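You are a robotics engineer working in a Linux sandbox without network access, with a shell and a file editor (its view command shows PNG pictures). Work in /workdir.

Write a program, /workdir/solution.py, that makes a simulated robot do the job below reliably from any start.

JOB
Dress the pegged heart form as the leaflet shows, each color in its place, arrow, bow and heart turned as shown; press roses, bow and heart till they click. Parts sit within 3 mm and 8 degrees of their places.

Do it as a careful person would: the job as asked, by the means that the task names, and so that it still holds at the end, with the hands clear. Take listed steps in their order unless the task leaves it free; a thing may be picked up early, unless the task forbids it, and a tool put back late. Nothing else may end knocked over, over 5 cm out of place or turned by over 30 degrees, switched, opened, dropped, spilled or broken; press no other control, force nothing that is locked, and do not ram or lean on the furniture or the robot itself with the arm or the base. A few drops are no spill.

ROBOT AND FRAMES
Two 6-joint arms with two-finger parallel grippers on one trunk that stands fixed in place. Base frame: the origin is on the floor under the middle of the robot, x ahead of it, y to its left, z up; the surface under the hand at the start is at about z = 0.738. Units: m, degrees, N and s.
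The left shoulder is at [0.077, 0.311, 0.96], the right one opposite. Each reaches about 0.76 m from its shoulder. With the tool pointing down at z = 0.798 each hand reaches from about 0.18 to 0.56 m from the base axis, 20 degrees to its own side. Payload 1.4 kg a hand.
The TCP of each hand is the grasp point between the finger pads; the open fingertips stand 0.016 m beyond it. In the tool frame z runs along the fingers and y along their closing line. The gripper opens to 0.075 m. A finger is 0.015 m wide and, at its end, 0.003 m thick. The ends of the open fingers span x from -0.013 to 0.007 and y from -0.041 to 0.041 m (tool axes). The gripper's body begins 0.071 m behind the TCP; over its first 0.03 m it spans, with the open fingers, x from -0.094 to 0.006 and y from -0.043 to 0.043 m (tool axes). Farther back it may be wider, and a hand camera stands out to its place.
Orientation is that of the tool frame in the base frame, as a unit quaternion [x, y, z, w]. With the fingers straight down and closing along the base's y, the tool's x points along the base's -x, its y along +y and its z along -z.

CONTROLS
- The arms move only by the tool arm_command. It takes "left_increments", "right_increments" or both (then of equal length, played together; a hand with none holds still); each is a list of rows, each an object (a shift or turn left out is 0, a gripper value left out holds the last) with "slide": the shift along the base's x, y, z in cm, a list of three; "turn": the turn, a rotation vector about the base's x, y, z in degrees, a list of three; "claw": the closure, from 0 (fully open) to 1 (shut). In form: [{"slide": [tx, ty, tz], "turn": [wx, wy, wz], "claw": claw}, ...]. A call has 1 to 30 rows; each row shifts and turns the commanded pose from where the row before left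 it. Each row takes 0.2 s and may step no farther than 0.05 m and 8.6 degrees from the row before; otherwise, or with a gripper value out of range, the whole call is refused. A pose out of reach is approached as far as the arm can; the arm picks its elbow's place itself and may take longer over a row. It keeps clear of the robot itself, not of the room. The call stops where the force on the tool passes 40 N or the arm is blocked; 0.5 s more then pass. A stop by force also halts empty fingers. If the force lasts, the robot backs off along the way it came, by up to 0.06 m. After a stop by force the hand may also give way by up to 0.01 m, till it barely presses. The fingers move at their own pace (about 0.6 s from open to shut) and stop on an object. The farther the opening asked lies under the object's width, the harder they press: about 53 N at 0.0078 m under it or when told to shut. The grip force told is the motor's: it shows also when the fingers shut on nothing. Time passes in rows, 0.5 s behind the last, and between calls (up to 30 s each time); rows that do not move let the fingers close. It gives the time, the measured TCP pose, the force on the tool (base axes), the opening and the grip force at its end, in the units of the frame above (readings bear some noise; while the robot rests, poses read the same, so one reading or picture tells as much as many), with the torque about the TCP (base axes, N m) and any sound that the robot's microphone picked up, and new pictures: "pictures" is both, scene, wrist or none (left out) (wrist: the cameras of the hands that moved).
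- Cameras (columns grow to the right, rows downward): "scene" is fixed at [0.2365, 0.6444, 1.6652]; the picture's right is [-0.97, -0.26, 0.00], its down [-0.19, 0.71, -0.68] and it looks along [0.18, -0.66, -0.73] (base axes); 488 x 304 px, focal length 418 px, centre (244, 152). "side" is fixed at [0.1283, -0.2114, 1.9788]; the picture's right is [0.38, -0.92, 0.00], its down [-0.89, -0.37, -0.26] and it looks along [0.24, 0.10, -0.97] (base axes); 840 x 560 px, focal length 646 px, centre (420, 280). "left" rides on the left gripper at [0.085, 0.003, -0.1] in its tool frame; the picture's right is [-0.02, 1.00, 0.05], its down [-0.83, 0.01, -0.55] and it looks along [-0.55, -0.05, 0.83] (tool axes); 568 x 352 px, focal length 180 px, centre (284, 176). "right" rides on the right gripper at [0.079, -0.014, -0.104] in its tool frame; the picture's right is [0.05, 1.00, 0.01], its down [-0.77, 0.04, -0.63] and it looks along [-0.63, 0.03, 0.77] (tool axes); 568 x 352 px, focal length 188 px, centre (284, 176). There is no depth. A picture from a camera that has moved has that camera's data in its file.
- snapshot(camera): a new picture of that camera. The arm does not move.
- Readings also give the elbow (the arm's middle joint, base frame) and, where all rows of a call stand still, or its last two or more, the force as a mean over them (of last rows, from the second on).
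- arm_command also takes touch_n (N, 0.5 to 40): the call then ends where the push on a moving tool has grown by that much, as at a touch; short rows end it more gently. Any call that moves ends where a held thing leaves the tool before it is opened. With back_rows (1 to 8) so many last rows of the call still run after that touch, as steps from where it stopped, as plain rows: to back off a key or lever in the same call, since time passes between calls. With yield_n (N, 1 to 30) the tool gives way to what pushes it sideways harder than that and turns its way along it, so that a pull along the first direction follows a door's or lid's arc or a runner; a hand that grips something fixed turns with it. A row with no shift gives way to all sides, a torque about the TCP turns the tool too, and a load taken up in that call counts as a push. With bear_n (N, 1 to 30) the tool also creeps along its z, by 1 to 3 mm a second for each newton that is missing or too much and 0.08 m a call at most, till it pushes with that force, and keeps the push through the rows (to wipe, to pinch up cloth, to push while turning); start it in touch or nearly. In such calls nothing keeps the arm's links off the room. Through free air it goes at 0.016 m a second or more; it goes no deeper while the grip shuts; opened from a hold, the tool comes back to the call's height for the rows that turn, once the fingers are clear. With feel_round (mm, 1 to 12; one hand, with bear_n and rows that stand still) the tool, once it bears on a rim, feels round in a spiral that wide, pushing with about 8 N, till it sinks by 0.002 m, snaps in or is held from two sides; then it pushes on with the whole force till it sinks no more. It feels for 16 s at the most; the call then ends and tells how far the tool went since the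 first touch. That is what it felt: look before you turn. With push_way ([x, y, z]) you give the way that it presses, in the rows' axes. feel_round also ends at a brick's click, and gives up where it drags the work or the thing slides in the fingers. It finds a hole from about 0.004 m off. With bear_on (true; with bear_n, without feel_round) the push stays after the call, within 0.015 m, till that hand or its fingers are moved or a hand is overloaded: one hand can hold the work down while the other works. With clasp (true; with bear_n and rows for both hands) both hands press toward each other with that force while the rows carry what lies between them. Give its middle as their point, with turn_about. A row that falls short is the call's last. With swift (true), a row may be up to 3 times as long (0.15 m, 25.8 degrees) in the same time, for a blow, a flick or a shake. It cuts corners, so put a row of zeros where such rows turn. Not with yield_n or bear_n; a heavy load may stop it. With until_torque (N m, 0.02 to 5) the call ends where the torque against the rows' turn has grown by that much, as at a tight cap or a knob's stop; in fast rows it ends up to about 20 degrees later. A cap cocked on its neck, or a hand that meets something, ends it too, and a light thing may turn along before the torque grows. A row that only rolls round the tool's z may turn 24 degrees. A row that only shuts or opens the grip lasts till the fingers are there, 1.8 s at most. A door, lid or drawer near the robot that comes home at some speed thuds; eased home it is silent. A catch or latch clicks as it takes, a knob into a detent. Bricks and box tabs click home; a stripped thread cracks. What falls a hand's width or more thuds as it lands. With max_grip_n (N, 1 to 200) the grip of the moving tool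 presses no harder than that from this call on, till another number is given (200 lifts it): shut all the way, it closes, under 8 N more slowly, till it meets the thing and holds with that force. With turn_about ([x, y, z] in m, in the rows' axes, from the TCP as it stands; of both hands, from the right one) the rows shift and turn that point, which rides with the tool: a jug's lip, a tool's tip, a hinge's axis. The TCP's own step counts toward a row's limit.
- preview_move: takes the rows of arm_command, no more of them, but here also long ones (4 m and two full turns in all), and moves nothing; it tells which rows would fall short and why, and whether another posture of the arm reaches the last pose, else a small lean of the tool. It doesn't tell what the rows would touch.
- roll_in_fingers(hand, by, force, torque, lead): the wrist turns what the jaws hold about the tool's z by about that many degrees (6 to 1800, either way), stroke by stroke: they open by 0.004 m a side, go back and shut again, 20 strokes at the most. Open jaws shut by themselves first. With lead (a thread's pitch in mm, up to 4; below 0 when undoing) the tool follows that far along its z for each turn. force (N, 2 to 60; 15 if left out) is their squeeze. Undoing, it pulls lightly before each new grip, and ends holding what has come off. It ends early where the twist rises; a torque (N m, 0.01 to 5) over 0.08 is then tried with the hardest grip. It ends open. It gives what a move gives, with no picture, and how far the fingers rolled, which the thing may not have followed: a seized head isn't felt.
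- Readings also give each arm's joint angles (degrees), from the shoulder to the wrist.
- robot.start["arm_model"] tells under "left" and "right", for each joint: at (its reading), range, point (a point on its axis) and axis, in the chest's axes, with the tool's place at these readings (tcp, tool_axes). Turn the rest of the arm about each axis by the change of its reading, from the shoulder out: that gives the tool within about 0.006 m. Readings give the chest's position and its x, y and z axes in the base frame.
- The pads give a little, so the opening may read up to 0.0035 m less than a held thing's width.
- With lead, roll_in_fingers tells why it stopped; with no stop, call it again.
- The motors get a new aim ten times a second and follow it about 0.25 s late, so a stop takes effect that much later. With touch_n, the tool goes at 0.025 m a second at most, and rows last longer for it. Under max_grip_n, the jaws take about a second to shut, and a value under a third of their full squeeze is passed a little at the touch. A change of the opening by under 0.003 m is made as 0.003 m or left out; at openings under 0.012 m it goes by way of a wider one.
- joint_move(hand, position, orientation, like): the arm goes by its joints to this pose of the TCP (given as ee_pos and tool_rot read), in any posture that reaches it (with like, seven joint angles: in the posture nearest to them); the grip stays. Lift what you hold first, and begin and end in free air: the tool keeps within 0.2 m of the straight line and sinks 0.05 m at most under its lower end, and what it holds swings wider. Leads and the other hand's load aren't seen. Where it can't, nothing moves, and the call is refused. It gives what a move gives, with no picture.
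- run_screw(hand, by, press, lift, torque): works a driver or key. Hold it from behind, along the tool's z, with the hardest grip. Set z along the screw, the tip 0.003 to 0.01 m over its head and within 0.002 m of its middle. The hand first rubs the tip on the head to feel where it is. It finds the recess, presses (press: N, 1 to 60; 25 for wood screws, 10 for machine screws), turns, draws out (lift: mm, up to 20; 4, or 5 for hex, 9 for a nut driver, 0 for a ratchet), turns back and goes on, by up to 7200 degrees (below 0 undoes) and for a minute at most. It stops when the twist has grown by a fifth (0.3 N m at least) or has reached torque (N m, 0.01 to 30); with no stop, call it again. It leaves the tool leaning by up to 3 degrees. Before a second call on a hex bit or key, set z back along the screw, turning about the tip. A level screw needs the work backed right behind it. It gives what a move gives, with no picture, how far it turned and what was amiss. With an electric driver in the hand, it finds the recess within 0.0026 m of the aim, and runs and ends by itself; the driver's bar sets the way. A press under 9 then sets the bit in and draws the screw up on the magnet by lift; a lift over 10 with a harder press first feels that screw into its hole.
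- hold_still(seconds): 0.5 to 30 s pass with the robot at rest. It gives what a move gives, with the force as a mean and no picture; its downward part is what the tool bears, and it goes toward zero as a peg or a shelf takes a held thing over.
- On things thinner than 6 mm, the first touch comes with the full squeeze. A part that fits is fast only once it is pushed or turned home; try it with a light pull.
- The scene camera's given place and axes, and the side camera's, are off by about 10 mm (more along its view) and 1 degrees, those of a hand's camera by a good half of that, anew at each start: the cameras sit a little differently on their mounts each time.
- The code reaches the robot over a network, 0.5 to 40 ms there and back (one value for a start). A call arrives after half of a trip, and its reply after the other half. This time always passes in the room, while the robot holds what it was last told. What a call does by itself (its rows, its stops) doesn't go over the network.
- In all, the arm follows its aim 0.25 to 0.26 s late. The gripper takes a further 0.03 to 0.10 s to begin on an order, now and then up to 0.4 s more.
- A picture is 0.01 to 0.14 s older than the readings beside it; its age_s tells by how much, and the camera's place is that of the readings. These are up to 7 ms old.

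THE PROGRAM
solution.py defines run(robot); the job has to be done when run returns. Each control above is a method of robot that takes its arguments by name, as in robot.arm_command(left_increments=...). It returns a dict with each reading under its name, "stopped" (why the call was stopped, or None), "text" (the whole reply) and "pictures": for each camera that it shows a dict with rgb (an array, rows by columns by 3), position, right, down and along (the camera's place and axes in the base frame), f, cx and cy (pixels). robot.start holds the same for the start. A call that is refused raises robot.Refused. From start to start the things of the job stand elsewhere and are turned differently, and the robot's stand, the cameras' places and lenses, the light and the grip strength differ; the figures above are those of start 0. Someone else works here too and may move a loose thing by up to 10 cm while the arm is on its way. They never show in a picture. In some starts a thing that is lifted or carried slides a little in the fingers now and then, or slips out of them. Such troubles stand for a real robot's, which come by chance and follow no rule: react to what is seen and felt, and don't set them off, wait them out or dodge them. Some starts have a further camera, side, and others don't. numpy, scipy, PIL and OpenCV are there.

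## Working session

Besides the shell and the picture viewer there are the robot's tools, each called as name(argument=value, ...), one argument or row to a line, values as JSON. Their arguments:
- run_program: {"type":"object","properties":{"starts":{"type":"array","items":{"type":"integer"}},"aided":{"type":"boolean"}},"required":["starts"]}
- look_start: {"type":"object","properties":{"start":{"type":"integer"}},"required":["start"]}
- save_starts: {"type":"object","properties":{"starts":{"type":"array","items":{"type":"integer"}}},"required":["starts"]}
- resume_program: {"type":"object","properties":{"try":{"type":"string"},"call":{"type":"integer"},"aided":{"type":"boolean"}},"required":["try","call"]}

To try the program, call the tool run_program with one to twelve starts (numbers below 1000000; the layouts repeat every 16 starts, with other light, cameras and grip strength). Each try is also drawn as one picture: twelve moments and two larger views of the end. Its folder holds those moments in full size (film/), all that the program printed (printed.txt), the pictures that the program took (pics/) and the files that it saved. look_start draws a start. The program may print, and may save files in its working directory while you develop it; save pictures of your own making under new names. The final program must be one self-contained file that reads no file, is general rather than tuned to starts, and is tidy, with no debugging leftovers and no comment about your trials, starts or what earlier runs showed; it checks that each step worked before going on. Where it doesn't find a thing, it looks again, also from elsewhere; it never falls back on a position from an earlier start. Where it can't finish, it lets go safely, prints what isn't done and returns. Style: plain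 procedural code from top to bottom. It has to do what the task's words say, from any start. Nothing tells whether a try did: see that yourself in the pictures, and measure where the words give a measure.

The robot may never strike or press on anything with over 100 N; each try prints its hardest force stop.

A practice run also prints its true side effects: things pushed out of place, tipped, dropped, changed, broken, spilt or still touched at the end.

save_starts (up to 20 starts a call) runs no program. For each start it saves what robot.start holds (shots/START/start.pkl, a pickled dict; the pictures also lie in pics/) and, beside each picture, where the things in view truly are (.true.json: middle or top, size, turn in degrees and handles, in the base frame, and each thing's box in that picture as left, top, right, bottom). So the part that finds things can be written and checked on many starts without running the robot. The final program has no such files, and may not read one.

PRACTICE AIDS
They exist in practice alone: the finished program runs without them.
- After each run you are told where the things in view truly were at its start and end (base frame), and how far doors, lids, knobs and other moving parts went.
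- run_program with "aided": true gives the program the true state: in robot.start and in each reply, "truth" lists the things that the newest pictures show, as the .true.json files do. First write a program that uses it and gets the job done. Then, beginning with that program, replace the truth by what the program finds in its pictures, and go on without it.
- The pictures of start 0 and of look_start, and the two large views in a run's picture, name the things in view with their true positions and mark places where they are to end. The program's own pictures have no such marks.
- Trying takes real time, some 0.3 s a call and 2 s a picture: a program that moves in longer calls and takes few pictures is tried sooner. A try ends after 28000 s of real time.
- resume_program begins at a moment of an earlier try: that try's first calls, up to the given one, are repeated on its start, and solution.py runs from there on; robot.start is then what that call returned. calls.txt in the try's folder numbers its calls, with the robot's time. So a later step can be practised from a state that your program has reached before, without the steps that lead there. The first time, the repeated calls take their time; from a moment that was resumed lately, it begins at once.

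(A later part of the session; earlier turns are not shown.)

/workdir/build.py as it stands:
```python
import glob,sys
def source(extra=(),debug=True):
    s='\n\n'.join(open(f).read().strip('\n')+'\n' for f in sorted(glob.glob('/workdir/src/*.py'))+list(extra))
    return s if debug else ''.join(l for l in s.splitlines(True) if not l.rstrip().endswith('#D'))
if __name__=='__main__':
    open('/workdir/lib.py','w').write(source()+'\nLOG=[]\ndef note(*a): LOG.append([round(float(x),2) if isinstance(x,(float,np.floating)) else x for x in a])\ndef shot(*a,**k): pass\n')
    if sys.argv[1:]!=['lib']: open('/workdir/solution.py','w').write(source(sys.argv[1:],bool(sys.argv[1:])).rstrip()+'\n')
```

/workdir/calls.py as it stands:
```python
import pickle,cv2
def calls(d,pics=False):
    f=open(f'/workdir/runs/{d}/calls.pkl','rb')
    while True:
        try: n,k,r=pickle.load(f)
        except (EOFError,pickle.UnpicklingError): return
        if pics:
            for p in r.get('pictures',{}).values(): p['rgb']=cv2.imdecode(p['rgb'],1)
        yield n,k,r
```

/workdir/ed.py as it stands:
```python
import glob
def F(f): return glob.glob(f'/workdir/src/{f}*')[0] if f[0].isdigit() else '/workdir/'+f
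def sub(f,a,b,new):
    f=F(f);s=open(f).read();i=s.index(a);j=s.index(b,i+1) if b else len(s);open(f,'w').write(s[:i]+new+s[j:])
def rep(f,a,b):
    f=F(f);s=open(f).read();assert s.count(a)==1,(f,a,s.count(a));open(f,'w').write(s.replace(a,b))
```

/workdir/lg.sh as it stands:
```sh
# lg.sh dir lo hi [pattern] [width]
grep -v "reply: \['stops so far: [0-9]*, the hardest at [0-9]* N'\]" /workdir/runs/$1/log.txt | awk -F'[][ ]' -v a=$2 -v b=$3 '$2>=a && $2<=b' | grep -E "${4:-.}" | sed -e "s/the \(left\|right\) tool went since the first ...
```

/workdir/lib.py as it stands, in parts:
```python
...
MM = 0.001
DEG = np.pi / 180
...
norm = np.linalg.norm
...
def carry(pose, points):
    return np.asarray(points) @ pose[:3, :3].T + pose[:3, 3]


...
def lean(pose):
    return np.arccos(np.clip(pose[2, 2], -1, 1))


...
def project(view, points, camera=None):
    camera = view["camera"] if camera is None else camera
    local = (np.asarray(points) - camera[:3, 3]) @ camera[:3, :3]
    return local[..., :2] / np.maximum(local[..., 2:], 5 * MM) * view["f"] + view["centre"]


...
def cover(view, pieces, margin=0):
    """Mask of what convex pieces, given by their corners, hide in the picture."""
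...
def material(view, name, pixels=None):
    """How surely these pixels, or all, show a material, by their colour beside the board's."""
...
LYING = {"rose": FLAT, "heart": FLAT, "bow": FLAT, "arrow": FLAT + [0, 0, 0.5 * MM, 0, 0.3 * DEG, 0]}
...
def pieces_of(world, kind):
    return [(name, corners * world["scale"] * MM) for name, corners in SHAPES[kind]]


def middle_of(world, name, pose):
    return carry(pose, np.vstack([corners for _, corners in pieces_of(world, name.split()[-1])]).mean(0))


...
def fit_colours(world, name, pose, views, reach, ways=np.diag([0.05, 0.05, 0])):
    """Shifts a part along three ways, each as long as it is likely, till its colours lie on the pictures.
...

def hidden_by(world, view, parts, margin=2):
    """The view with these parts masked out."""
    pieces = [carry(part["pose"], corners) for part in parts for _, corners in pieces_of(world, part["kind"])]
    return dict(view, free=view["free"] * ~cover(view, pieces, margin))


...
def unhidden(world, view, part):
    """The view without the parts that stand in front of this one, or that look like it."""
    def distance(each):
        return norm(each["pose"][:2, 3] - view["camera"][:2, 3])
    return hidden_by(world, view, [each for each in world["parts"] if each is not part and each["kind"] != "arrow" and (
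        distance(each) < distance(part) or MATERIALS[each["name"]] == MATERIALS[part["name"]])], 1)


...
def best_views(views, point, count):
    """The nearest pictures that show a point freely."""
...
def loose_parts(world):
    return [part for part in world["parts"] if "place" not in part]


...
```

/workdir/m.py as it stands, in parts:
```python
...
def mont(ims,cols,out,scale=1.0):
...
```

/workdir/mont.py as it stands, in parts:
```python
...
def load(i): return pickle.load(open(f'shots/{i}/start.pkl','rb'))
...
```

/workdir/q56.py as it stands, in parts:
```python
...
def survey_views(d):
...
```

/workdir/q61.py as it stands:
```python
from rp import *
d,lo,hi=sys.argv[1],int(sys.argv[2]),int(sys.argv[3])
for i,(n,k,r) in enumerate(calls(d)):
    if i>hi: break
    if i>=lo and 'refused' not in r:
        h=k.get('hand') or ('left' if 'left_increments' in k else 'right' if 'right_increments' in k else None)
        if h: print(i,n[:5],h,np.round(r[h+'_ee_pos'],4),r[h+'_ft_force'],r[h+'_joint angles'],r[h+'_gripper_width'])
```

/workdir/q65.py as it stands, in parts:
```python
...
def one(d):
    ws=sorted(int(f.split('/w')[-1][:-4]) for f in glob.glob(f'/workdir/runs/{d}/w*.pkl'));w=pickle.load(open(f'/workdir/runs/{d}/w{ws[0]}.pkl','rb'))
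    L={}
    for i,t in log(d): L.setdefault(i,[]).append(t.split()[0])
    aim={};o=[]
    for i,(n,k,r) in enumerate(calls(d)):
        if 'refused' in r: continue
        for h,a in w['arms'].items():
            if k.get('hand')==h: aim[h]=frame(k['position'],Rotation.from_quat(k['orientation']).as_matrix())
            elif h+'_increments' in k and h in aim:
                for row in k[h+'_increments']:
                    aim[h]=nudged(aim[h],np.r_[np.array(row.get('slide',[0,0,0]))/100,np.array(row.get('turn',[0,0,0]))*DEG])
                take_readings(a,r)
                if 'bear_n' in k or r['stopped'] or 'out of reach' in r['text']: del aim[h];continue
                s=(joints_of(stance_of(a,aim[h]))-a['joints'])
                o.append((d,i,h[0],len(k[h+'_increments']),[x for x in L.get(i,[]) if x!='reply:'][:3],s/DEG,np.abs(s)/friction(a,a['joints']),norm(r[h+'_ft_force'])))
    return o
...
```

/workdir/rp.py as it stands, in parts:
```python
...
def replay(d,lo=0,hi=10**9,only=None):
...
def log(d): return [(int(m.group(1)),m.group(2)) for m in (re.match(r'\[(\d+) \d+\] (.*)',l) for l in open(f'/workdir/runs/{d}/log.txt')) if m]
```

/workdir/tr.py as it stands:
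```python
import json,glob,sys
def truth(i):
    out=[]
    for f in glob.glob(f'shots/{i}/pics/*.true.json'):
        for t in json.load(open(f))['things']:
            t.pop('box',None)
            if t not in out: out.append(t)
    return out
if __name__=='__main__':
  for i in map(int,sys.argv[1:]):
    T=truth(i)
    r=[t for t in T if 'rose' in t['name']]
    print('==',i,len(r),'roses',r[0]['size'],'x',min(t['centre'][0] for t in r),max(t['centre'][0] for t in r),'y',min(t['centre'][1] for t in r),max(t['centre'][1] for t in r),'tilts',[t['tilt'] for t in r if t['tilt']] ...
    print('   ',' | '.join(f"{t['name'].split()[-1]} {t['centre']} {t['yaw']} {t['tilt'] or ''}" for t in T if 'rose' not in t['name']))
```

View /workdir/v/m.png

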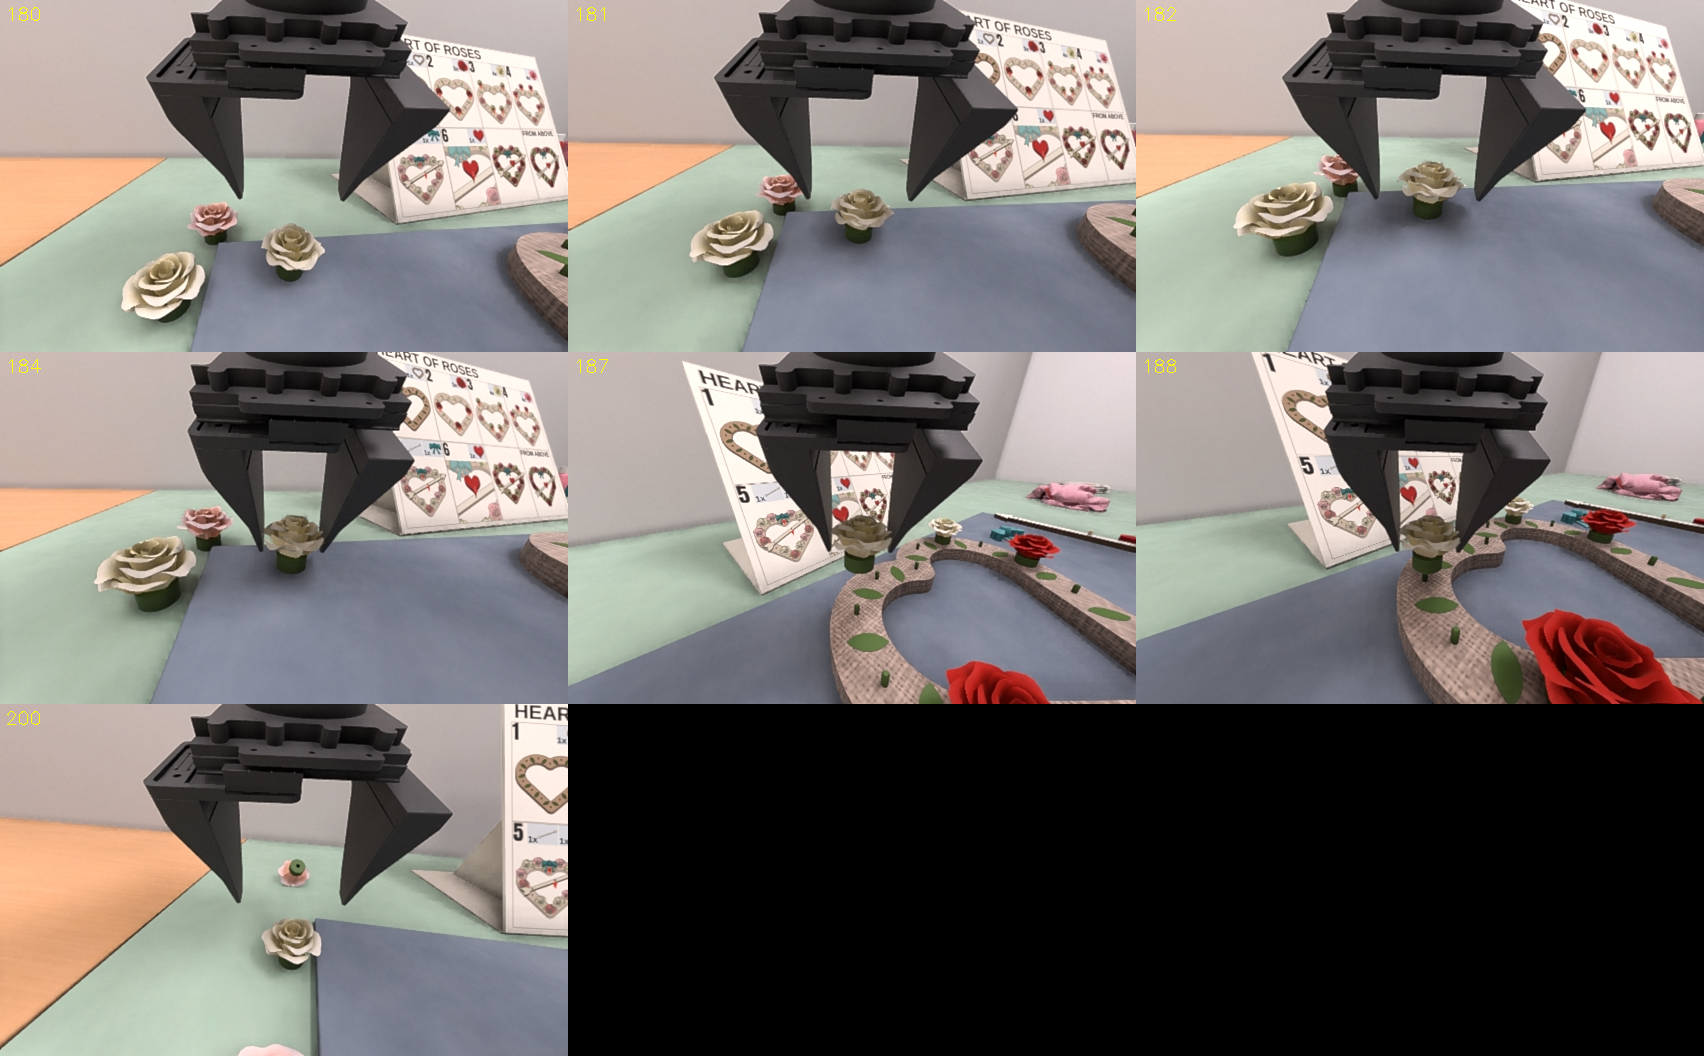

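```bash
cd /workdir; cat > q67.py <<'E'
from rp import *
import os
for p in sorted(glob.glob('/workdir/runs/0[23][0-9]_start*')):
    d=p.split('/')[-1]
    if d<'022': continue
    ws=sorted(int(f.split('/w')[-1][:-4]) for f in glob.glob(p+'/w*.pkl'));last=None;o=[]
    for n in ws:
        try: w=pickle.load(open(f'{p}/w{n}.pkl','rb'))
        except Exception: continue
        cur=[(q['name'],q['pose']) for q in w['parts'] if 'place' not in q]
        if last and len(cur)==len(last):
            rel=any('relay' in t for i,t in log(d) if i==ln) and not any('GONE' in t for i,t in log(d) if ln<i<=n)
            f=lambda A,B:[(a,P) for a,P in A if min([norm(P[:2,3]-Q[:2,3]) for b,Q in B if b==a]+[9])>.02]
            for (a,P) in f(last,cur):
                for b,Q in f(cur,last):
                    if a==b and not rel and len(o)<2: o.append(f'{ln}-{n} {a} {np.round(P[:2,3]*100)} {"T" if P[2,3]<w["table"]+.004 else "B"} d{np.round((Q-P)[:2,3]*100)} lean {lean(Q)/DEG:.0f}')
        last=cur;ln=n
    if o: print(d,*o,sep=' | ')
print(len(glob.glob('/workdir/runs/02[2-9]_start*')+glob.glob('/workdir/runs/03*_start*')))
E
python3 q67.py
```

```text
025_start13 | 106-116 red rose [ 45. -16.] B d[-2.  4.] lean 0 | 421-489 red rose [58. 11.] T d[-4. -1.] lean 62
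026_start1 | 297-309 pink rose [42. -2.] B d[-5.  5.] lean 62 | 319-392 pink rose [35.  4.] B d[ 2. -1.] lean 62
027_start12 | 90-109 cream rose [45. -6.] B d[ 6. -7.] lean 0
027_start8 | 373-389 arrow [ 64. -33.] B d[-1.  8.] lean 0
029_start167 | 282-300 pink rose [57. 15.] B d[-3. -9.] lean 0
029_start168 | 285-302 pink rose [34. 31.] B d[-2. -8.] lean 0
030_start321 | 292-312 pink rose [47.  3.] B d[5. 0.] lean 180
030_start332 | 252-268 cream rose [34. -3.] B d[ 7. -1.] lean 62 | 480-511 arrow [ 31. -67.] B d[ 8. 33.] lean 1
031_start1601 | 134-150 red rose [48. 25.] T d[9. 4.] lean 62
031_start1603 | 90-106 red rose [53. 28.] T d[10.  0.] lean 62 | 157-173 red rose [63. 28.] B d[-2.  0.] lean 0
031_start1606 | 200-218 cream rose [62. 20.] T d[ 3. -3.] lean 180 | 474-613 bow [ 62. -30.] B d[-3. -0.] lean 0
031_start1607 | 211-229 pink rose [56. 15.] B d[-1. -7.] lean 0
031_start1610 | 447-497 arrow [ 34. -51.] B d[ 5. 31.] lean 1
031_start334 | 198-214 pink rose [64. 24.] T d[6. 1.] lean 98 | 321-383 pink rose [70. 25.] B d[   9. -103.] lean 62
46
```

```bash
cd /workdir; ls sights | head -3; ls sights | wc -l; cat q58.py | head -40; cat q60.py; cat q56.py; cat W.py
```

```text
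029_start160.pkl
029_start162.pkl
029_start164.pkl
18
from W import *
R=[]
for f in sorted(glob.glob('sights/*.pkl'))[int(sys.argv[1])::2]:
    last=None
    for s in pickle.load(open(f,'rb')):
        if '334' in f and s['i']>400: continue
        if last is not None and s['move']==last['move'] and s['i']>last['i']+1 and not last['gone']: continue
        first=last is None or s['i']!=last['i']+1
        if first: part=s['part']
        last=s;w=dict(scale=s['scale'],form=s['form'],parts=s['parts']+[part]);v=s['v'];v['free']=np.float32(v['free']);reach=.016 if first else .007
        view, spread = unhidden(w, v, part), np.r_[reach / 2, reach / 2, 2.5 * MM, LYING[part["kind"]][3:5], 5 * DEG]
        rough, ag, area = fit_colours(w, part["name"], part["pose"], [view], reach, np.diag(spread[:3]))
        pose, share = best_fit(fit_part(w, part["kind"], start, [view], spread, (4, 2.5, 1.5), frame(start[:3, 3])) for start in (part["pose"], rough))
        ray=unit(pose[:3,3]-v['camera'][:3,3])
        R.append((f[16:-4],s['i'],part['name'],first,ag,share,(pose-part['pose'])[:3,3]@ray/MM,np.degrees(np.arcsin(-ray[2])),lean(pose)/DEG))
        if share>.3 and ag>.1: part['pose']=pose
pickle.dump(R,open(f'o{sys.argv[1]}.pkl','wb'))
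from q56 import *
from tr import truth
for d in sys.argv[1:]:
    w,V=survey_views(d);old=w['parts'];L=w['leaflet'];w['parts']=[];map_room(w,V);find_parts(w,V)
    out=[]
    for p in old:
        q=min([q for q in w['parts'] if q['name']==p['name']],key=lambda q:norm(q['pose'][:3,3]-p['pose'][:3,3]),default=None)
        if q is None or norm(q['pose'][:3,3]-p['pose'][:3,3])>.005 or abs(lean(q['pose'])-lean(p['pose']))>.1: out.append((p['name'],p['pose'][:2,3]*100,round(lean(p['pose'])/DEG),q and q['pose'][:2,3]*100,q and round(lean(q['pose'])/DEG)))
    print(d,len(old),len(w['parts']),round(norm(L[:3,3]-w['leaflet'][:3,3])/MM),[round(lean(q['pose'])/DEG) for q in w['parts'] if lean(q['pose'])>.2],out,flush=True)
from rp import *
import os
def survey_views(d):
    ws=sorted(int(f.split('/w')[-1][:-4]) for f in glob.glob(f'/workdir/runs/{d}/w*.pkl'));w=pickle.load(open(f'/workdir/runs/{d}/w{ws[0]}.pkl','rb'));V=[]
    for i,(n,k,r) in enumerate(calls(d)):
        if i>ws[0]: break
        for h,a in w['arms'].items():
            if 'text' in r and (h+'_increments' in k or k.get('hand')==h):
                if h in r['pictures']: r['pictures'][h]['rgb']=cv2.imdecode(r['pictures'][h]['rgb'],1)
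                take_readings(a,r)
                if a['picture']: V.append(look(a))
    return w,V
if __name__=='__main__':
  for d in sys.argv[1:]:
    w,V=survey_views(d);B=w['board outline'];c=B.mean(0)
    P=np.vstack([np.linspace(a,b,30)+unit((a+b)/2-c)*0.04 for a,b in zip(B,np.roll(B,1,0)) if norm(a-b)<.5]);P=layers(P[P[:,0]>.25],w['table'])[:,None]
    print(d[4:].replace('start',''),end=' ')
    for h in w['arms']:
        C=np.vstack([sample(v['rgb'],project(v,P))[sample(v['free'],project(v,P))>.9] for v in V if v['hand']==h]);raw=np.median(C,0);C=C*w['arms'][h]['balance']/BOARD_COLOUR+.05
        print(np.median(np.log([C[:,0]/C[:,1],C[:,2]/C[:,1],C.mean(1)]),1),raw.max(),end=' ')
    print(round(cv2.contourArea(w['table outline']),2),flush=True)
from lib import *
import pickle,time,sys,glob
from tr import truth
from m import mont
np.set_printoptions(precision=2,suppress=True,linewidth=200)
src=open('dev.py').read();exec(src[src.index('def describe'):src.index('_shots=')]);exec(src[src.index('def show'):src.index('def true_tilt')])
import lib;lib.show=show;lib.true_tilt=lambda *a:0;lib.describe=describe
def W(i,gt=True):
    w=pickle.load(open(f'/workdir/runs/{"015" if i<8 else "016"}_start{i}/w0.pkl','rb'))
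    if gt: w['truth']=truth_parts(w,truth(i))
    return w
def WB(i):
    w=W(i)
    for a in w['arms'].values(): balance_colours(w,a,w['views'])
    return w
COL=dict(red=(255,0,0),pink=(0,-130,200),pale=(255,255,0),teal=(0,255,255),socket=(0,255,0),ground=(70,90,70),board=(-30,-50,50))
def classes(v): return np.uint8(np.clip(sum(material(v,k)[...,None]*c for k,c in COL.items()),0,255))
def WB(i):
    w=W(i)
    for a in w['arms'].values(): balance_colours(w,a,w['views'])
    for v in w['views']: place_view(v,w['arms'][v['hand']])
    return w
def WP(i):
    w=WB(i);w.update({k:v for k,v in pickle.load(open(f'worlds/{i}.pkl','rb')).items() if k not in('views','arms','truth')});return w
def WW(i):
    w=pickle.load(open(f'/workdir/worlds/{i}.pkl','rb'));w['chance']=np.random.default_rng(1)
    middle = w["leaflet"] @ frame([0, 0, 0], spin(0, -LEAFLET_LEAN)) @ frame([0, 0.09, LEAFLET_HEIGHT / 2])
    w["furniture"] = [block(middle, [LEAFLET_WIDTH / 2 + 0.015, 0.1, LEAFLET_HEIGHT / 2])]
    w['first form']=w['form']
    for a in w['arms'].values(): a['failures']=[]
    return w
```

```bash
cd /workdir; cp -r src src_v6; cat > e32.py <<'E'
from ed import *
rep('50','def hidden_by(','''def socket_share(world, views, pose):
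    """How much of a rose's socket the pictures show, of what they should."""
    socket, bloom = (carry(pose, corners) for _, corners in pieces_of(world, "rose"))
    due = sum((view["free"] * cover(view, [socket]) * ~cover(view, [bloom])).sum() for view in views)
    shown = sum((view["free"] * cover(view, [socket], 3) * material(view, "socket")).sum() for view in views)
    return (shown + 20) / (due + 20)


def hidden_by(''')
E
PYTHONPATH=. python3 e32.py; python3 build.py lib; cat > q68.py <<'E'
from q56 import *
R=[]
for f in sorted(glob.glob('sights/*.pkl')):
    o=[]
    for s in pickle.load(open(f,'rb')):
        part=s['part']
        if part['kind']!='rose' or lean(part['pose'])>.2 or ('334' in f and s['i']>400): continue
        w=dict(scale=s['scale'],form=s['form'],parts=s['parts']+[part]);v=s['v'];v['free']=np.float32(v['free']);reach=.016
        view, spread = unhidden(w, v, part), np.r_[reach / 2, reach / 2, 2.5 * MM, LYING[part["kind"]][3:5], 5 * DEG]
        rough, ag, area = fit_colours(w, part["name"], part["pose"], [view], reach, np.diag(spread[:3]))
        o.append((round(float(socket_share(w,[view],rough)),2),s['i']))
    print(f[7:-4],sorted(o)[:4],np.median([x[0] for x in o]))
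for i,w,k,r,v in replay('031_start1603',177,260,only=(177,178,179,256,257,258)):
    if v:
        part=[p for p in loose_parts(w) if p['name']=='red rose'][0];view=unhidden(w,v,part)
        rough, ag, area = fit_colours(w, part["name"], part["pose"], [view], .016, np.diag([.008,.008,.0025]))
        print(i,socket_share(w,[view],rough))
E
time python3 q68.py; cat > q69.py <<'E'
from q56 import *
for p in sorted(glob.glob('/workdir/runs/03[01]_start*'))[::2]:
    d=p.split('/')[-1];w,V=survey_views(d);o=[]
    for q in w['parts']:
        if q['kind']=='rose':
            seen=[hidden_by(w,v,[x for x in w['parts'] if x is not q],0) for v in best_views(V,middle_of(w,'rose',q['pose']),6)]
            o.append(socket_share(w,seen,q['pose']))
    print(d,np.sort(o))
E
time python3 q69.py
```

```text
029_start160 [(0.07, 142), (0.14, 164), (0.18, 240), (0.38, 114)] 0.74
029_start162 [(0.05, 243), (0.27, 95), (0.43, 212), (0.54, 302)] 0.78
029_start164 [(0.22, 171), (0.25, 94), (0.33, 110), (0.45, 95)] 0.73
029_start165 [(0.14, 95), (0.22, 161), (0.26, 209), (0.38, 247)] 0.65
029_start167 [(0.03, 286), (0.24, 206), (0.25, 207), (0.4, 245)] 0.78
029_start168 [(0.08, 287), (0.21, 159), (0.21, 246), (0.22, 204)] 0.69
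030_start321 [(0.07, 292), (0.07, 296), (0.43, 318), (0.48, 176)] 0.805
030_start323 [(0.09, 94), (0.14, 120), (0.14, 140), (0.17, 231)] 0.43
030_start324 [(0.18, 94), (0.25, 113), (0.26, 178), (0.37, 95)] 0.71
030_start326 [(0.11, 230), (0.23, 193), (0.26, 231), (0.29, 116)] 0.72
030_start328 [(0.11, 128), (0.17, 254), (0.17, 255), (0.19, 97)] 0.7
030_start329 [(0.11, 298), (0.29, 210), (0.36, 119), (0.36, 188)] 0.67
030_start330 [(0.11, 289), (0.11, 307), (0.11, 476), (0.11, 495)] 0.59
030_start331 [(0.08, 184), (0.17, 185), (0.18, 165), (0.2, 109)] 0.75
030_start332 [(0.13, 121), (0.14, 122), (0.14, 216), (0.14, 217)] 0.44
030_start333 [(0.14, 492), (0.24, 493), (0.33, 144), (0.36, 474)] 0.73
030_start334 [(0.08, 360), (0.11, 222), (0.11, 240), (0.12, 260)] 0.75
030_start335 [(0.1, 94), (0.21, 297), (0.23, 155), (0.25, 318)] 0.57
177 0.09174312
178 0.06779661
179 0.054054055
256 0.062305298
257 0.05221932
258 0.042826552
030_start321 [0.12 0.18 0.31 0.34 0.34 0.39 0.62 0.65 0.65 0.65 0.73]
030_start324 [0.07 0.13 0.14 0.22 0.23 0.3  0.43 0.45 0.46 0.54 0.58]
030_start328 [0.25 0.27 0.36 0.5  0.5  0.52 0.55 0.59 0.65 0.74 0.75]
030_start330 [0.14 0.15 0.15 0.3  0.4  0.4  0.47 0.55 0.56 0.57 0.76]
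030_start332 [0.15 0.2  0.2  0.29 0.35 0.35 0.43 0.46 0.51 0.6  3.07]
030_start334 [0.13 0.2  0.26 0.33 0.35 0.38 0.42 0.48 0.49 0.61 0.67]
031_start1601 [0.24 0.25 0.27 0.38 0.44 0.47 0.49 0.52 0.57 0.63 0.78]
031_start1606 [0.1  0.18 0.21 0.26 0.35 0.41 0.41 0.46 0.56 0.65 0.66]
031_start1608 [0.26 0.26 0.36 0.38 0.43 0.48 0.49 0.56 0.56 0.63 0.77]
031_start1611 [0.21 0.32 0.42 0.42 0.42 0.47 0.5  0.57 0.6  0.67 1.34]
031_start1613 [0.14 0.15 0.22 0.33 0.38 0.4  0.41 0.54 0.61 1.53 2.1 ]
031_start1615 [0.08 0.14 0.27 0.35 0.46 0.51 0.52 0.66 0.67 0.75 0.79]
real	0m15.687s
user	0m15.172s
sys	0m0.620s

real	0m10.688s
user	0m10.662s
sys	0m0.188s
```

```bash
cd /workdir; cat > q68.py <<'E'
from q56 import *
R=[]
def add(tag,w,v,part):
    view=unhidden(w,v,part)
    rough, ag, area = fit_colours(w, part["name"], part["pose"], [view], .016, np.diag([.008,.008,.0025]))
    socket, bloom = (carry(rough, corners) for _, corners in pieces_of(w, "rose"))
    m=view["free"] * cover(view, [socket]) * ~cover(view, [bloom])
    sh=(view["free"] * cover(view, [socket], 3) * material(view, "socket")).sum()
    c=project(view,middle_of(w,'rose',rough));h=45
    im=cv2.warpAffine(v['rgb'],np.array([[h/75,0,c[0]-h],[0,h/75,c[1]-h]]),(150,150),flags=cv2.INTER_CUBIC|cv2.WARP_INVERSE_MAP)
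    for P in (socket,bloom): cv2.polylines(im,[cv2.convexHull(np.int32((project(view,P)-c+h)*75/h))],True,(255,255,0))
    im=im[::-1,::-1,::-1].copy();cv2.putText(im,f'{tag}',(2,12),0,.4,(255,255,0));cv2.putText(im,f'{sh:.0f}/{m.sum():.0f} {ag:.2f}',(2,145),0,.4,(255,255,0))
    R.append(((sh+20)/(m.sum()+20),im))
for f in sorted(glob.glob('sights/*.pkl')):
    for s in pickle.load(open(f,'rb')):
        part=s['part']
        if part['kind']!='rose' or lean(part['pose'])>.2 or ('334' in f and s['i']>400) or s['gone']: continue
        w=dict(scale=s['scale'],form=s['form'],parts=s['parts']+[part]);v=s['v'];v['free']=np.float32(v['free'])
        add(f'{f[16:-4]} {s["i"]}',w,v,part)
for i,w,k,r,v in replay('031_start1603',177,260,only=(177,179,256,258)):
    if v: add(i,w,v,[p for p in loose_parts(w) if p['name']=='red rose'][0])
R.sort(key=lambda r:r[0]);mont([r[1] for r in R[:30]],10,'v/m.png')
E
rm -f v/m.png; python3 q68.py
```

```text
(no output)
```

View /workdir/v/m.png

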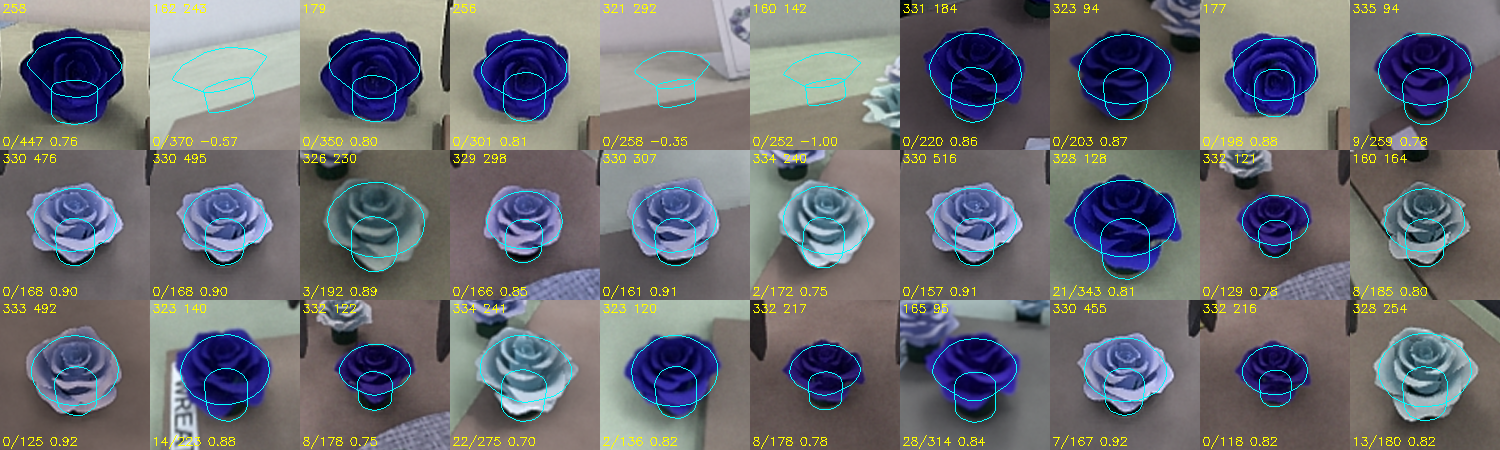

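```bash
cd /workdir; cat > q68.py <<'E'
from q56 import *
R=[]
def add(tag,w,v,part):
    view=unhidden(w,v,part)
    rough, ag, area = fit_colours(w, part["name"], part["pose"], [view], .016, np.diag([.008,.008,.0025]))
    socket, bloom = (carry(rough, corners) for _, corners in pieces_of(w, "rose"))
    m=view["free"] * cover(view, [socket]) * ~cover(view, [bloom,bloom-4*MM*rough[:3,2]])
    sh=(view["free"] * cover(view, [socket], 3) * material(view, "socket")).sum()
    c=project(view,middle_of(w,'rose',rough));h=45
    im=cv2.warpAffine(v['rgb'],np.array([[h/75,0,c[0]-h],[0,h/75,c[1]-h]]),(150,150),flags=cv2.INTER_CUBIC|cv2.WARP_INVERSE_MAP)
    for P in (socket,bloom): cv2.polylines(im,[cv2.convexHull(np.int32((project(view,P)-c+h)*75/h))],True,(255,255,0))
    im=im[::-1,::-1].copy();cv2.putText(im,f'{tag}',(2,12),0,.4,(255,255,0));cv2.putText(im,f'{sh:.0f}/{m.sum():.0f} {ag:.2f}',(2,145),0,.4,(255,255,0))
    if ag>.3: R.append(((sh+20)/(m.sum()+20),im))
for f in sorted(glob.glob('sights/*.pkl')):
    for s in pickle.load(open(f,'rb')):
        part=s['part']
        if part['kind']!='rose' or lean(part['pose'])>.2 or ('334' in f and s['i']>400) or s['gone']: continue
        w=dict(scale=s['scale'],form=s['form'],parts=s['parts']+[part]);v=s['v'];v['free']=np.float32(v['free'])
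        add(f'{f[16:-4]} {s["i"]}',w,v,part)
for i,w,k,r,v in replay('031_start1603',177,800,only=(177,178,179,256,257,258,518,778)):
    if v: add(i,w,v,[p for p in loose_parts(w) if p['name']=='red rose'][0])
R.sort(key=lambda r:r[0]);mont([r[1] for r in R[:20]],10,'v/m.png');print(np.array([r[0] for r in R[:20]]),len(R))
E
rm -f v/m.png; python3 q68.py
```

```text
[0.06 0.06 0.07 0.07 0.08 0.09 0.1  0.14 0.14 0.15 0.17 0.17 0.17 0.18 0.18 0.18 0.19 0.19 0.2  0.2 ] 635
```

View /workdir/v/m.png

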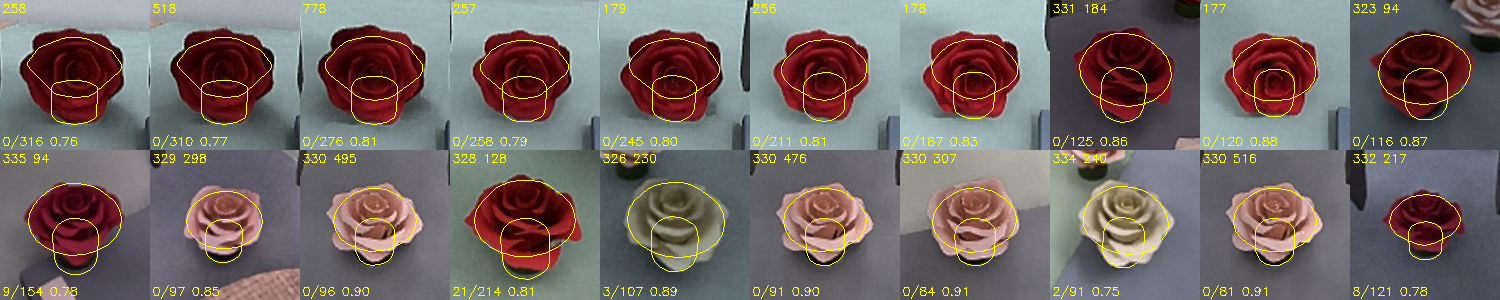

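```bash
cd /workdir; sed -i 's/if ag>.3: R.append(((sh+20)\/(m.sum()+20),im))/if ag>.3: R.append(((sh+20)\/(m.sum()+20),im,tag,round(float(unit(v["camera"][:3,3]-rough[:3,3])[2]),2),int(sh),int(m.sum())))/' q68.py; echo "
print([r[2:] for r in R if r[3]<.72][:24])" >> q68.py; python3 q68.py; cat > q66.py <<'E'
import pickle,numpy as np
np.set_printoptions(precision=1,suppress=True)
O=pickle.load(open('strain.pkl','rb'))
# steer calls
S=[]
for j,o in enumerate(O):
    if o[3]==4 and 'grip' not in o[4] and 'sight' not in o[4]:
        k=j
        while k<len(O)-1 and O[k][3]==4 and not O[k][4]: k+=1
        if O[k][4][:1]==['steered']: S.append(o)
print(len(S),np.percentile([abs(o[5]) for o in S],[90,99],axis=0))
for o in sorted(S,key=lambda o:-abs(o[5]).max())[:14]: print(*o[:6],round(o[7]))
D=[o for o in O if 'down' in o[4] or 'before' in o[4]]
for o in sorted(D,key=lambda o:-abs(o[5]).max())[:12]: print(*o[:6],round(o[7]))
E
python3 q66.py
```

```text
[0.06 0.06 0.07 0.07 0.08 0.09 0.1  0.14 0.14 0.15 0.17 0.17 0.17 0.18 0.18 0.18 0.19 0.19 0.2  0.2 ] 635
[(258, 0.45, 0, 316), (518, 0.45, 0, 310), (778, 0.59, 0, 276), (257, 0.57, 0, 258), (179, 0.6, 0, 245), (256, 0.68, 0, 211), (178, 0.69, 0, 187), ('332 217', 0.71, 8, 121), ('165 95', 0.68, 28, 214), ('328 97', 0.42, 55, 228), ('167 206', 0.61, 62, 232), ('168 125', 0.71, 90, 294), ('323 232', 0.71, 83, 238), ('332 123', 0.64, 56, 171), ('330 134', 0.71, 61, 169), ('167 207', 0.53, 0, 23), ('323 95', 0.71, 110, 247), ('332 218', 0.64, 69, 157), ('329 299', 0.71, 71, 159), ('324 95', 0.71, 111, 223), ('335 156', 0.69, 126, 251), ('335 95', 0.69, 132, 257), ('328 256', 0.69, 161, 304), ('324 138', 0.69, 125, 239)]
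1903 [[0.2 0.5 0.6 0.6 0.4 0.2]
 [0.6 2.1 2.7 3.7 1.5 0.9]]
030_start330 366 l 4 [] [-3.1  9.9  4.9 -2.9  2.5  1.7] 33
031_start1607 418 r 4 ['steered'] [-0.1  2.3  0.4 -9.7 -0.1  1. ] 13
031_start1607 417 r 4 [] [-0.1  2.1  0.4 -9.  -0.2  1. ] 12
031_start1606 493 r 4 [] [-0.  -3.6  8.9 -4.6 -0.4 -0.2] 3
031_start1607 416 r 4 [] [-0.1  1.9  0.4 -8.2 -0.1  1. ] 11
030_start330 365 l 4 [] [-2.4  7.8  3.5 -2.1  0.2  0.7] 28
031_start1606 495 r 4 [] [-0.1 -3.8  7.8 -4.1 -0.2  0.1] 1
031_start1607 415 r 4 [] [-0.1  1.7  0.4 -7.4 -0.2  1. ] 11
031_start1606 631 r 4 [] [-0.1  3.7 -7.2  4.2  0.5  0.1] 2
030_start326 105 r 4 ['steered'] [ 0.6 -0.6  0.2  4.2  7.2 -0.3] 3
031_start1606 635 r 4 [] [ 0.1  3.5 -6.7  3.7 -0.5  0.1] 3
031_start1606 494 r 4 [] [-0.1 -3.   6.5 -3.9 -0.3 -0.2] 1
030_start326 104 r 4 [] [ 0.6 -0.6  0.2  4.2  6.5 -0.4] 3
031_start1606 496 r 4 [] [-0.  -3.5  6.2 -3.2 -0.2  0.1] 1
031_start1606 491 r 7 ['grip', 'form', 'before'] [-0.2 -1.   3.3 -2.9 -0.7  0.2] 3
031_start1606 665 r 4 ['grip', 'form', 'before'] [-0.1  2.  -3.2  1.9 -0.6  0.3] 4
031_start1606 538 r 4 ['grip', 'form', 'before'] [ 0.5  1.2  0.8  2.9 -0.1  0.1] 6
030_start335 387 r 7 ['grip', 'form', 'before'] [-0.2 -0.7 -2.8  0.2  0.1  0.1] 1
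030_start330 433 r 8 ['sight', 'down'] [ 1.9  2.2  1.2 -0.6  2.6  0.4] 11
031_start1606 628 r 8 ['grip', 'form', 'before'] [-0.  -1.   2.2 -0.7  0.2  0.1] 3
031_start1610 349 l 8 ['sight', 'down'] [-1.9  2.1  0.7 -0.2 -1.  -1.2] 9
030_start330 359 l 8 ['sight', 'down'] [-1.8  1.9  0.9  0.2 -1.  -1. ] 7
031_start1615 143 l 5 ['grip', 'form', 'before'] [-0.1 -0.1 -0.6 -1.8  0.2 -0.1] 5
030_start332 294 r 7 ['sight', 'down'] [-0.1  0.2 -1.6  0.6  0.3  0.1] 4
031_start1606 364 r 7 ['grip', 'form', 'before'] [-0.1  0.5 -1.5  0.5  0.2  0.2] 2
031_start1607 410 r 7 ['sight', 'down'] [-0.1  0.4 -0.1 -1.5 -0.2  0.1] 4
```

```bash
cd /workdir; sed -i "s/norm(r\[h+'_ft_force'\])))/norm(r[h+'_ft_force']),between(chain(a,a['joints'])[0],aim[h])))/" q65.py; python3 q65.py; cat >> q66.py <<'E'
n=np.linalg.norm
print(np.percentile([n(o[8][:3])*1e3 for o in S+D],[50,90,95,98,99]))
last=None
for o in sorted(S+D,key=lambda o:o[:2]):
    if n(o[8][:3])>.011: print(o[0][9:],o[1],o[4][-1:],o[8][:3]*1e3,round(n(o[8][3:])*57.3,1),round(o[7]))
E
python3 q66.py | tail -n +29; ./lg.sh 031_start1607 404 420
```

```text
[ 4.2  7.2  8.7 12.8 20.9]
326 98 [] [-13.9  -1.4   4.5] 2.9 2
326 99 [] [-16.7   0.5   5.1] 3.6 2
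326 100 [] [-20.1   2.    5.6] 4.6 2
326 101 [] [-23.2   3.5   6.1] 5.6 2
326 102 [] [-25.1   5.    5.7] 6.2 2
326 103 [] [-26.6   7.    6. ] 6.9 3
326 104 [] [-27.9   8.7   6.3] 7.6 3
326 105 ['steered'] [-29.1  10.3   6.5] 8.2 3
326 377 [] [ 4.4  1.8 10.4] 1.9 2
328 109 [] [7.2 6.  8.1] 2.6 0
328 110 [] [7.7 6.6 8.8] 2.9 2
329 323 [] [ 4.9  4.7 10.3] 1.6 2
330 359 ['down'] [-19.5   5.2 -11.8] 3.9 7
330 360 [] [-32.4  10.8 -21.9] 7.1 15
330 363 [] [-15.4   5.8 -16.3] 3.5 9
330 364 [] [-27.6  15.7 -34.7] 6.3 19
330 365 [] [-37.4  27.4 -53.9] 9.8 28
330 366 [] [-46.8  41.1 -71.3] 13.4 33
330 369 ['MISHAP'] [ -1.9   8.4 -20.7] 3.7 6
330 433 ['down'] [-22.3   0.   -9.1] 4.1 11
330 441 [] [ -1.3  -6.  -11.2] 1.3 5
330 442 [] [ -2.6  -7.6 -13.8] 1.7 8
330 443 ['steered'] [ -2.2  -9.5 -16.3] 2.2 9
333 100 [] [20.6  1.6  5.3] 4.7 1
333 101 [] [15.5 -1.2  7.2] 3.7 3
334 115 [] [5.7 2.4 9.5] 1.4 3
335 387 ['before'] [14.1  2.1 19.2] 3.4 1
1601 96 ['down'] [ 3.4  4.3 11.2] 1.3 5
1606 99 [] [-11.8  -1.3   3.8] 2.5 3
1606 100 [] [-13.3   0.7   3.5] 2.7 3
1606 101 [] [-14.7   2.3   3.8] 3.2 3
1606 102 [] [-16.2   4.1   3.9] 3.8 2
1606 103 [] [-17.6   5.8   4. ] 4.4 3
1606 104 [] [-18.9   7.3   4.1] 5.1 3
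1606 105 ['steered'] [-20.    8.8   4.3] 5.6 2
1606 492 [] [ -0.6  -1.7 -13.4] 1.0 2
1606 498 [] [ 4.6 -0.3 14.2] 1.7 2
1606 538 ['before'] [-18.9  -0.6 -14.8] 4.8 6
1606 630 [] [ 1.   0.2 12. ] 0.6 3
1606 666 [] [ -6.2  -2.9 -19. ] 2.2 2
1606 668 [] [ -6.3  -2.  -14.3] 1.9 2
1607 277 [] [6.1 4.1 8.2] 1.6 2
1607 412 [] [  7.8 -11.1  -7.1] 3.0 6
1607 413 [] [ 10.7 -13.5  -9.4] 3.7 7
1607 414 [] [ 13.  -16.  -11.4] 4.5 10
1607 415 [] [ 15.5 -17.6 -12.6] 5.5 11
1607 416 [] [ 17.4 -19.3 -13.9] 6.0 11
1607 417 [] [ 19.1 -21.1 -15.2] 6.6 12
1607 418 ['steered'] [ 20.7 -22.6 -16.3] 7.1 13
1608 98 [] [ 3.5  3.6 10.1] 1.2 1
1608 176 ['before'] [-5.7  2.2 -9.5] 1.5 3
1608 178 [] [ -4.1   3.7 -10.7] 1.1 3
1608 179 [] [ -6.9   2.4 -15.8] 2.0 4
1608 182 [] [0.3 9.  9.8] 2.2 4
1608 183 [] [ 0.7 10.3 19.8] 2.9 4
1608 184 ['steered'] [ 1.8 12.  27.7] 3.7 4
1610 349 ['down'] [-19.1   3.3 -12.6] 3.8 9
1610 461 [] [10.5  1.5  3.6] 2.6 1
1610 462 [] [11.9  1.9  3.9] 2.9 2
1610 463 [] [13.1  2.4  4.2] 3.3 2
1610 464 [] [14.2  3.5  4.6] 3.6 1
1610 465 ['steered'] [15.3  3.4  4.8] 3.9 2
1613 99 [] [17.3  2.9  4.2] 4.0 2
1613 100 [] [23.3  5.2  6.7] 5.6 1
1613 101 [] [17.5  3.9  7.9] 4.3 1
1613 102 [] [13.7  0.6  5.9] 3.3 2
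1613 103 [] [10.1  0.1  5.5] 2.6 3
1615 143 ['before'] [ 4.7 -8.9  7.9] 2.5 5
[406 830] mounted bow 1 [0.] 0.8086
[406 830] ===== heart [ 35.13 -63.63] R tilt5>5 roll77>-43 w45 x-6 bank0 =2.2
[408 836] sight [2.99 3.28 0.29] 0.8002 [2.75 2.31 0.97 2.98] 0.9674
[409 838] sight [-0.68 -1.8 -0.52] 0.9121 [-1.77 -2.6 1.02 -0.34] 0.96
[410 840] sight [0.01 0.12 0.05] 0.851 [ 0.34 -0.06 -0.26 0.26] 0.963
[410 840] down [-2.96 5.02 3.49 1.03 0.53 -0.23]
[418 851] steered 7 [0. 1.33 0. 2.56 0.06 0.52]
[419 853] grip [-0.02 -0.88 -0.06] 0.9355 [ 1.6 -5.04 -1.3 -0. 0.2 -1.68] 0.2967 slide 6.7437 0.0449 
```

```bash
cd /workdir; sed -i "s/r\[h+'_ft_force'\],/r[h+'_ft_force'],r[h+'_torque'],/" q61.py; python3 q61.py 030_start326 95 108; ./lg.sh 030_start326 90 112 '=====|down|steer|before|dab|press'; python3 q61.py 031_start1613 97 105;./lg.sh 031_start1613 90 112 '=====|down|steer|before|dab|press'
```

```text
95 arm_c right [ 0.42 -0.05  0.76] [-0.2, 0.4, 1.3] [-0.05, 0.0, 0.0] [35.0, 50.8, 0.0, 81.2, 40.1, 85.1, -19.3] 0.0749
96 arm_c right [ 0.42 -0.05  0.76] [-1.5, 1.0, 0.0] [-0.13, -0.4, -0.02] [35.0, 50.8, 0.0, 81.3, 40.0, 85.3, -19.4] 0.0462
97 arm_c right [ 0.4  -0.05  0.76] [0.7, -0.7, -2.5] [0.19, -0.17, -0.09] [36.5, 46.1, 0.0, 90.3, 33.6, 85.3, -16.8] 0.0462
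98 arm_c right [ 0.4  -0.05  0.76] [1.2, 0.2, -2.0] [0.31, -0.12, -0.15] [36.5, 46.0, 0.0, 90.3, 34.3, 84.9, -17.0] 0.0462
99 arm_c right [ 0.39 -0.05  0.77] [2.1, -0.8, -0.9] [0.23, -0.32, -0.17] [36.5, 45.7, 0.0, 90.3, 35.3, 84.7, -17.2] 0.0462
100 arm_c right [ 0.39 -0.05  0.77] [1.5, -0.6, -1.1] [0.04, -0.42, -0.07] [36.5, 45.8, 0.0, 90.3, 35.4, 84.7, -17.3] 0.0462
101 arm_c right [ 0.39 -0.05  0.77] [0.6, -1.7, -0.9] [0.11, -0.5, -0.21] [36.5, 45.8, 0.0, 90.3, 35.4, 84.6, -17.3] 0.0462
102 arm_c right [ 0.39 -0.05  0.77] [1.1, -1.3, -1.3] [-0.06, -0.63, -0.12] [36.5, 45.8, 0.0, 90.1, 36.0, 84.4, -17.5] 0.0462
103 arm_c right [ 0.39 -0.05  0.77] [2.2, -1.1, -2.1] [-0.17, -0.65, -0.19] [36.5, 45.8, 0.0, 90.1, 36.0, 84.4, -17.5] 0.0462
104 arm_c right [ 0.39 -0.05  0.77] [1.9, -2.2, -0.5] [-0.21, -0.69, -0.16] [36.5, 45.8, 0.0, 90.1, 36.0, 84.3, -17.5] 0.0462
105 arm_c right [ 0.39 -0.05  0.77] [2.7, -1.1, -1.2] [-0.31, -0.72, -0.12] [36.5, 45.8, 0.0, 90.1, 36.0, 84.2, -17.4] 0.0462
106 arm_c right [ 0.38 -0.05  0.77] [2.9, -1.0, -0.2] [-0.05, -0.11, 0.03] [36.6, 45.8, 0.0, 90.1, 37.7, 80.7, -17.5] 0.0749
107 arm_c right [ 0.38 -0.05  0.82] [0.6, -0.7, -0.9] [0.0, -0.01, 0.01] [36.4, 40.6, 0.0, 86.7, 46.2, 81.0, -17.6] 0.0749
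108 joint right [ 0.38 -0.05  0.82] [0.2, 0.1, -0.5] [0.0, 0.0, -0.03] [36.3, 40.7, 0.0, 86.7, 46.2, 81.0, -17.6] 0.0749
[90 172] ===== slide form right [ 0.42 -0.05 0.77] [-30. 0. 0.]
[95 217] steered 0 [0. 0.46 0. 0.4 0.66 0.12]
[105 232] steered 7 [0. 0.02 0. 0.15 1.12 0.1 ]
97 arm_c right [ 0.33 -0.21  0.76] [0.0, -0.3, -0.1] [0.09, 0.01, 0.08] [17.2, 22.5, 0.0, 132.3, 13.8, 90.0, 1.7] 0.0418
98 arm_c right [ 0.35 -0.22  0.76] [-0.8, 0.7, -0.1] [-0.14, 0.03, -0.14] [15.4, 26.8, 0.0, 125.1, 18.8, 89.4, 0.9] 0.0414
99 arm_c right [ 0.35 -0.22  0.76] [0.4, 0.0, -2.0] [-0.11, 0.25, -0.15] [15.5, 26.7, 0.0, 125.1, 18.7, 89.5, 1.0] 0.0414
100 arm_c right [ 0.35 -0.22  0.76] [-0.3, 0.5, 0.3] [-0.14, 0.27, -0.24] [15.5, 26.7, 0.0, 125.1, 18.4, 89.6, 1.0] 0.0414
101 arm_c right [ 0.37 -0.21  0.77] [0.8, 0.0, -1.0] [-0.19, 0.27, -0.19] [15.5, 26.5, 0.0, 125.1, 15.6, 89.8, 1.3] 0.0414
102 arm_c right [ 0.37 -0.21  0.77] [-0.8, 0.7, -1.5] [-0.02, 0.11, -0.29] [15.6, 25.9, 0.0, 125.1, 15.6, 89.2, 0.5] 0.0414
103 arm_c right [ 0.37 -0.21  0.77] [0.5, 0.6, -2.4] [-0.09, 0.13, -0.15] [15.5, 25.9, 0.0, 125.1, 15.6, 89.2, 0.5] 0.0414
104 arm_c right [ 0.37 -0.21  0.77] [-0.4, 1.1, -2.7] [0.03, 0.05, -0.09] [15.5, 25.9, 0.0, 125.1, 15.7, 89.2, 0.4] 0.0414
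105 arm_c right [ 0.37 -0.21  0.77] [0.0, 1.0, -1.6] [0.06, 0.01, -0.06] [15.4, 25.9, 0.0, 125.1, 16.0, 88.9, 0.2] 0.0414
[90 159] ===== slide form right [ 0.33 -0.22 0.76] [30. 0. 0.]
[96 204] steered 1 [0. 0.61 0. 0.09 0.1 0.06]
[106 219] steered 7 [0. 0.63 0. 1.35 0.99 0.11]
```

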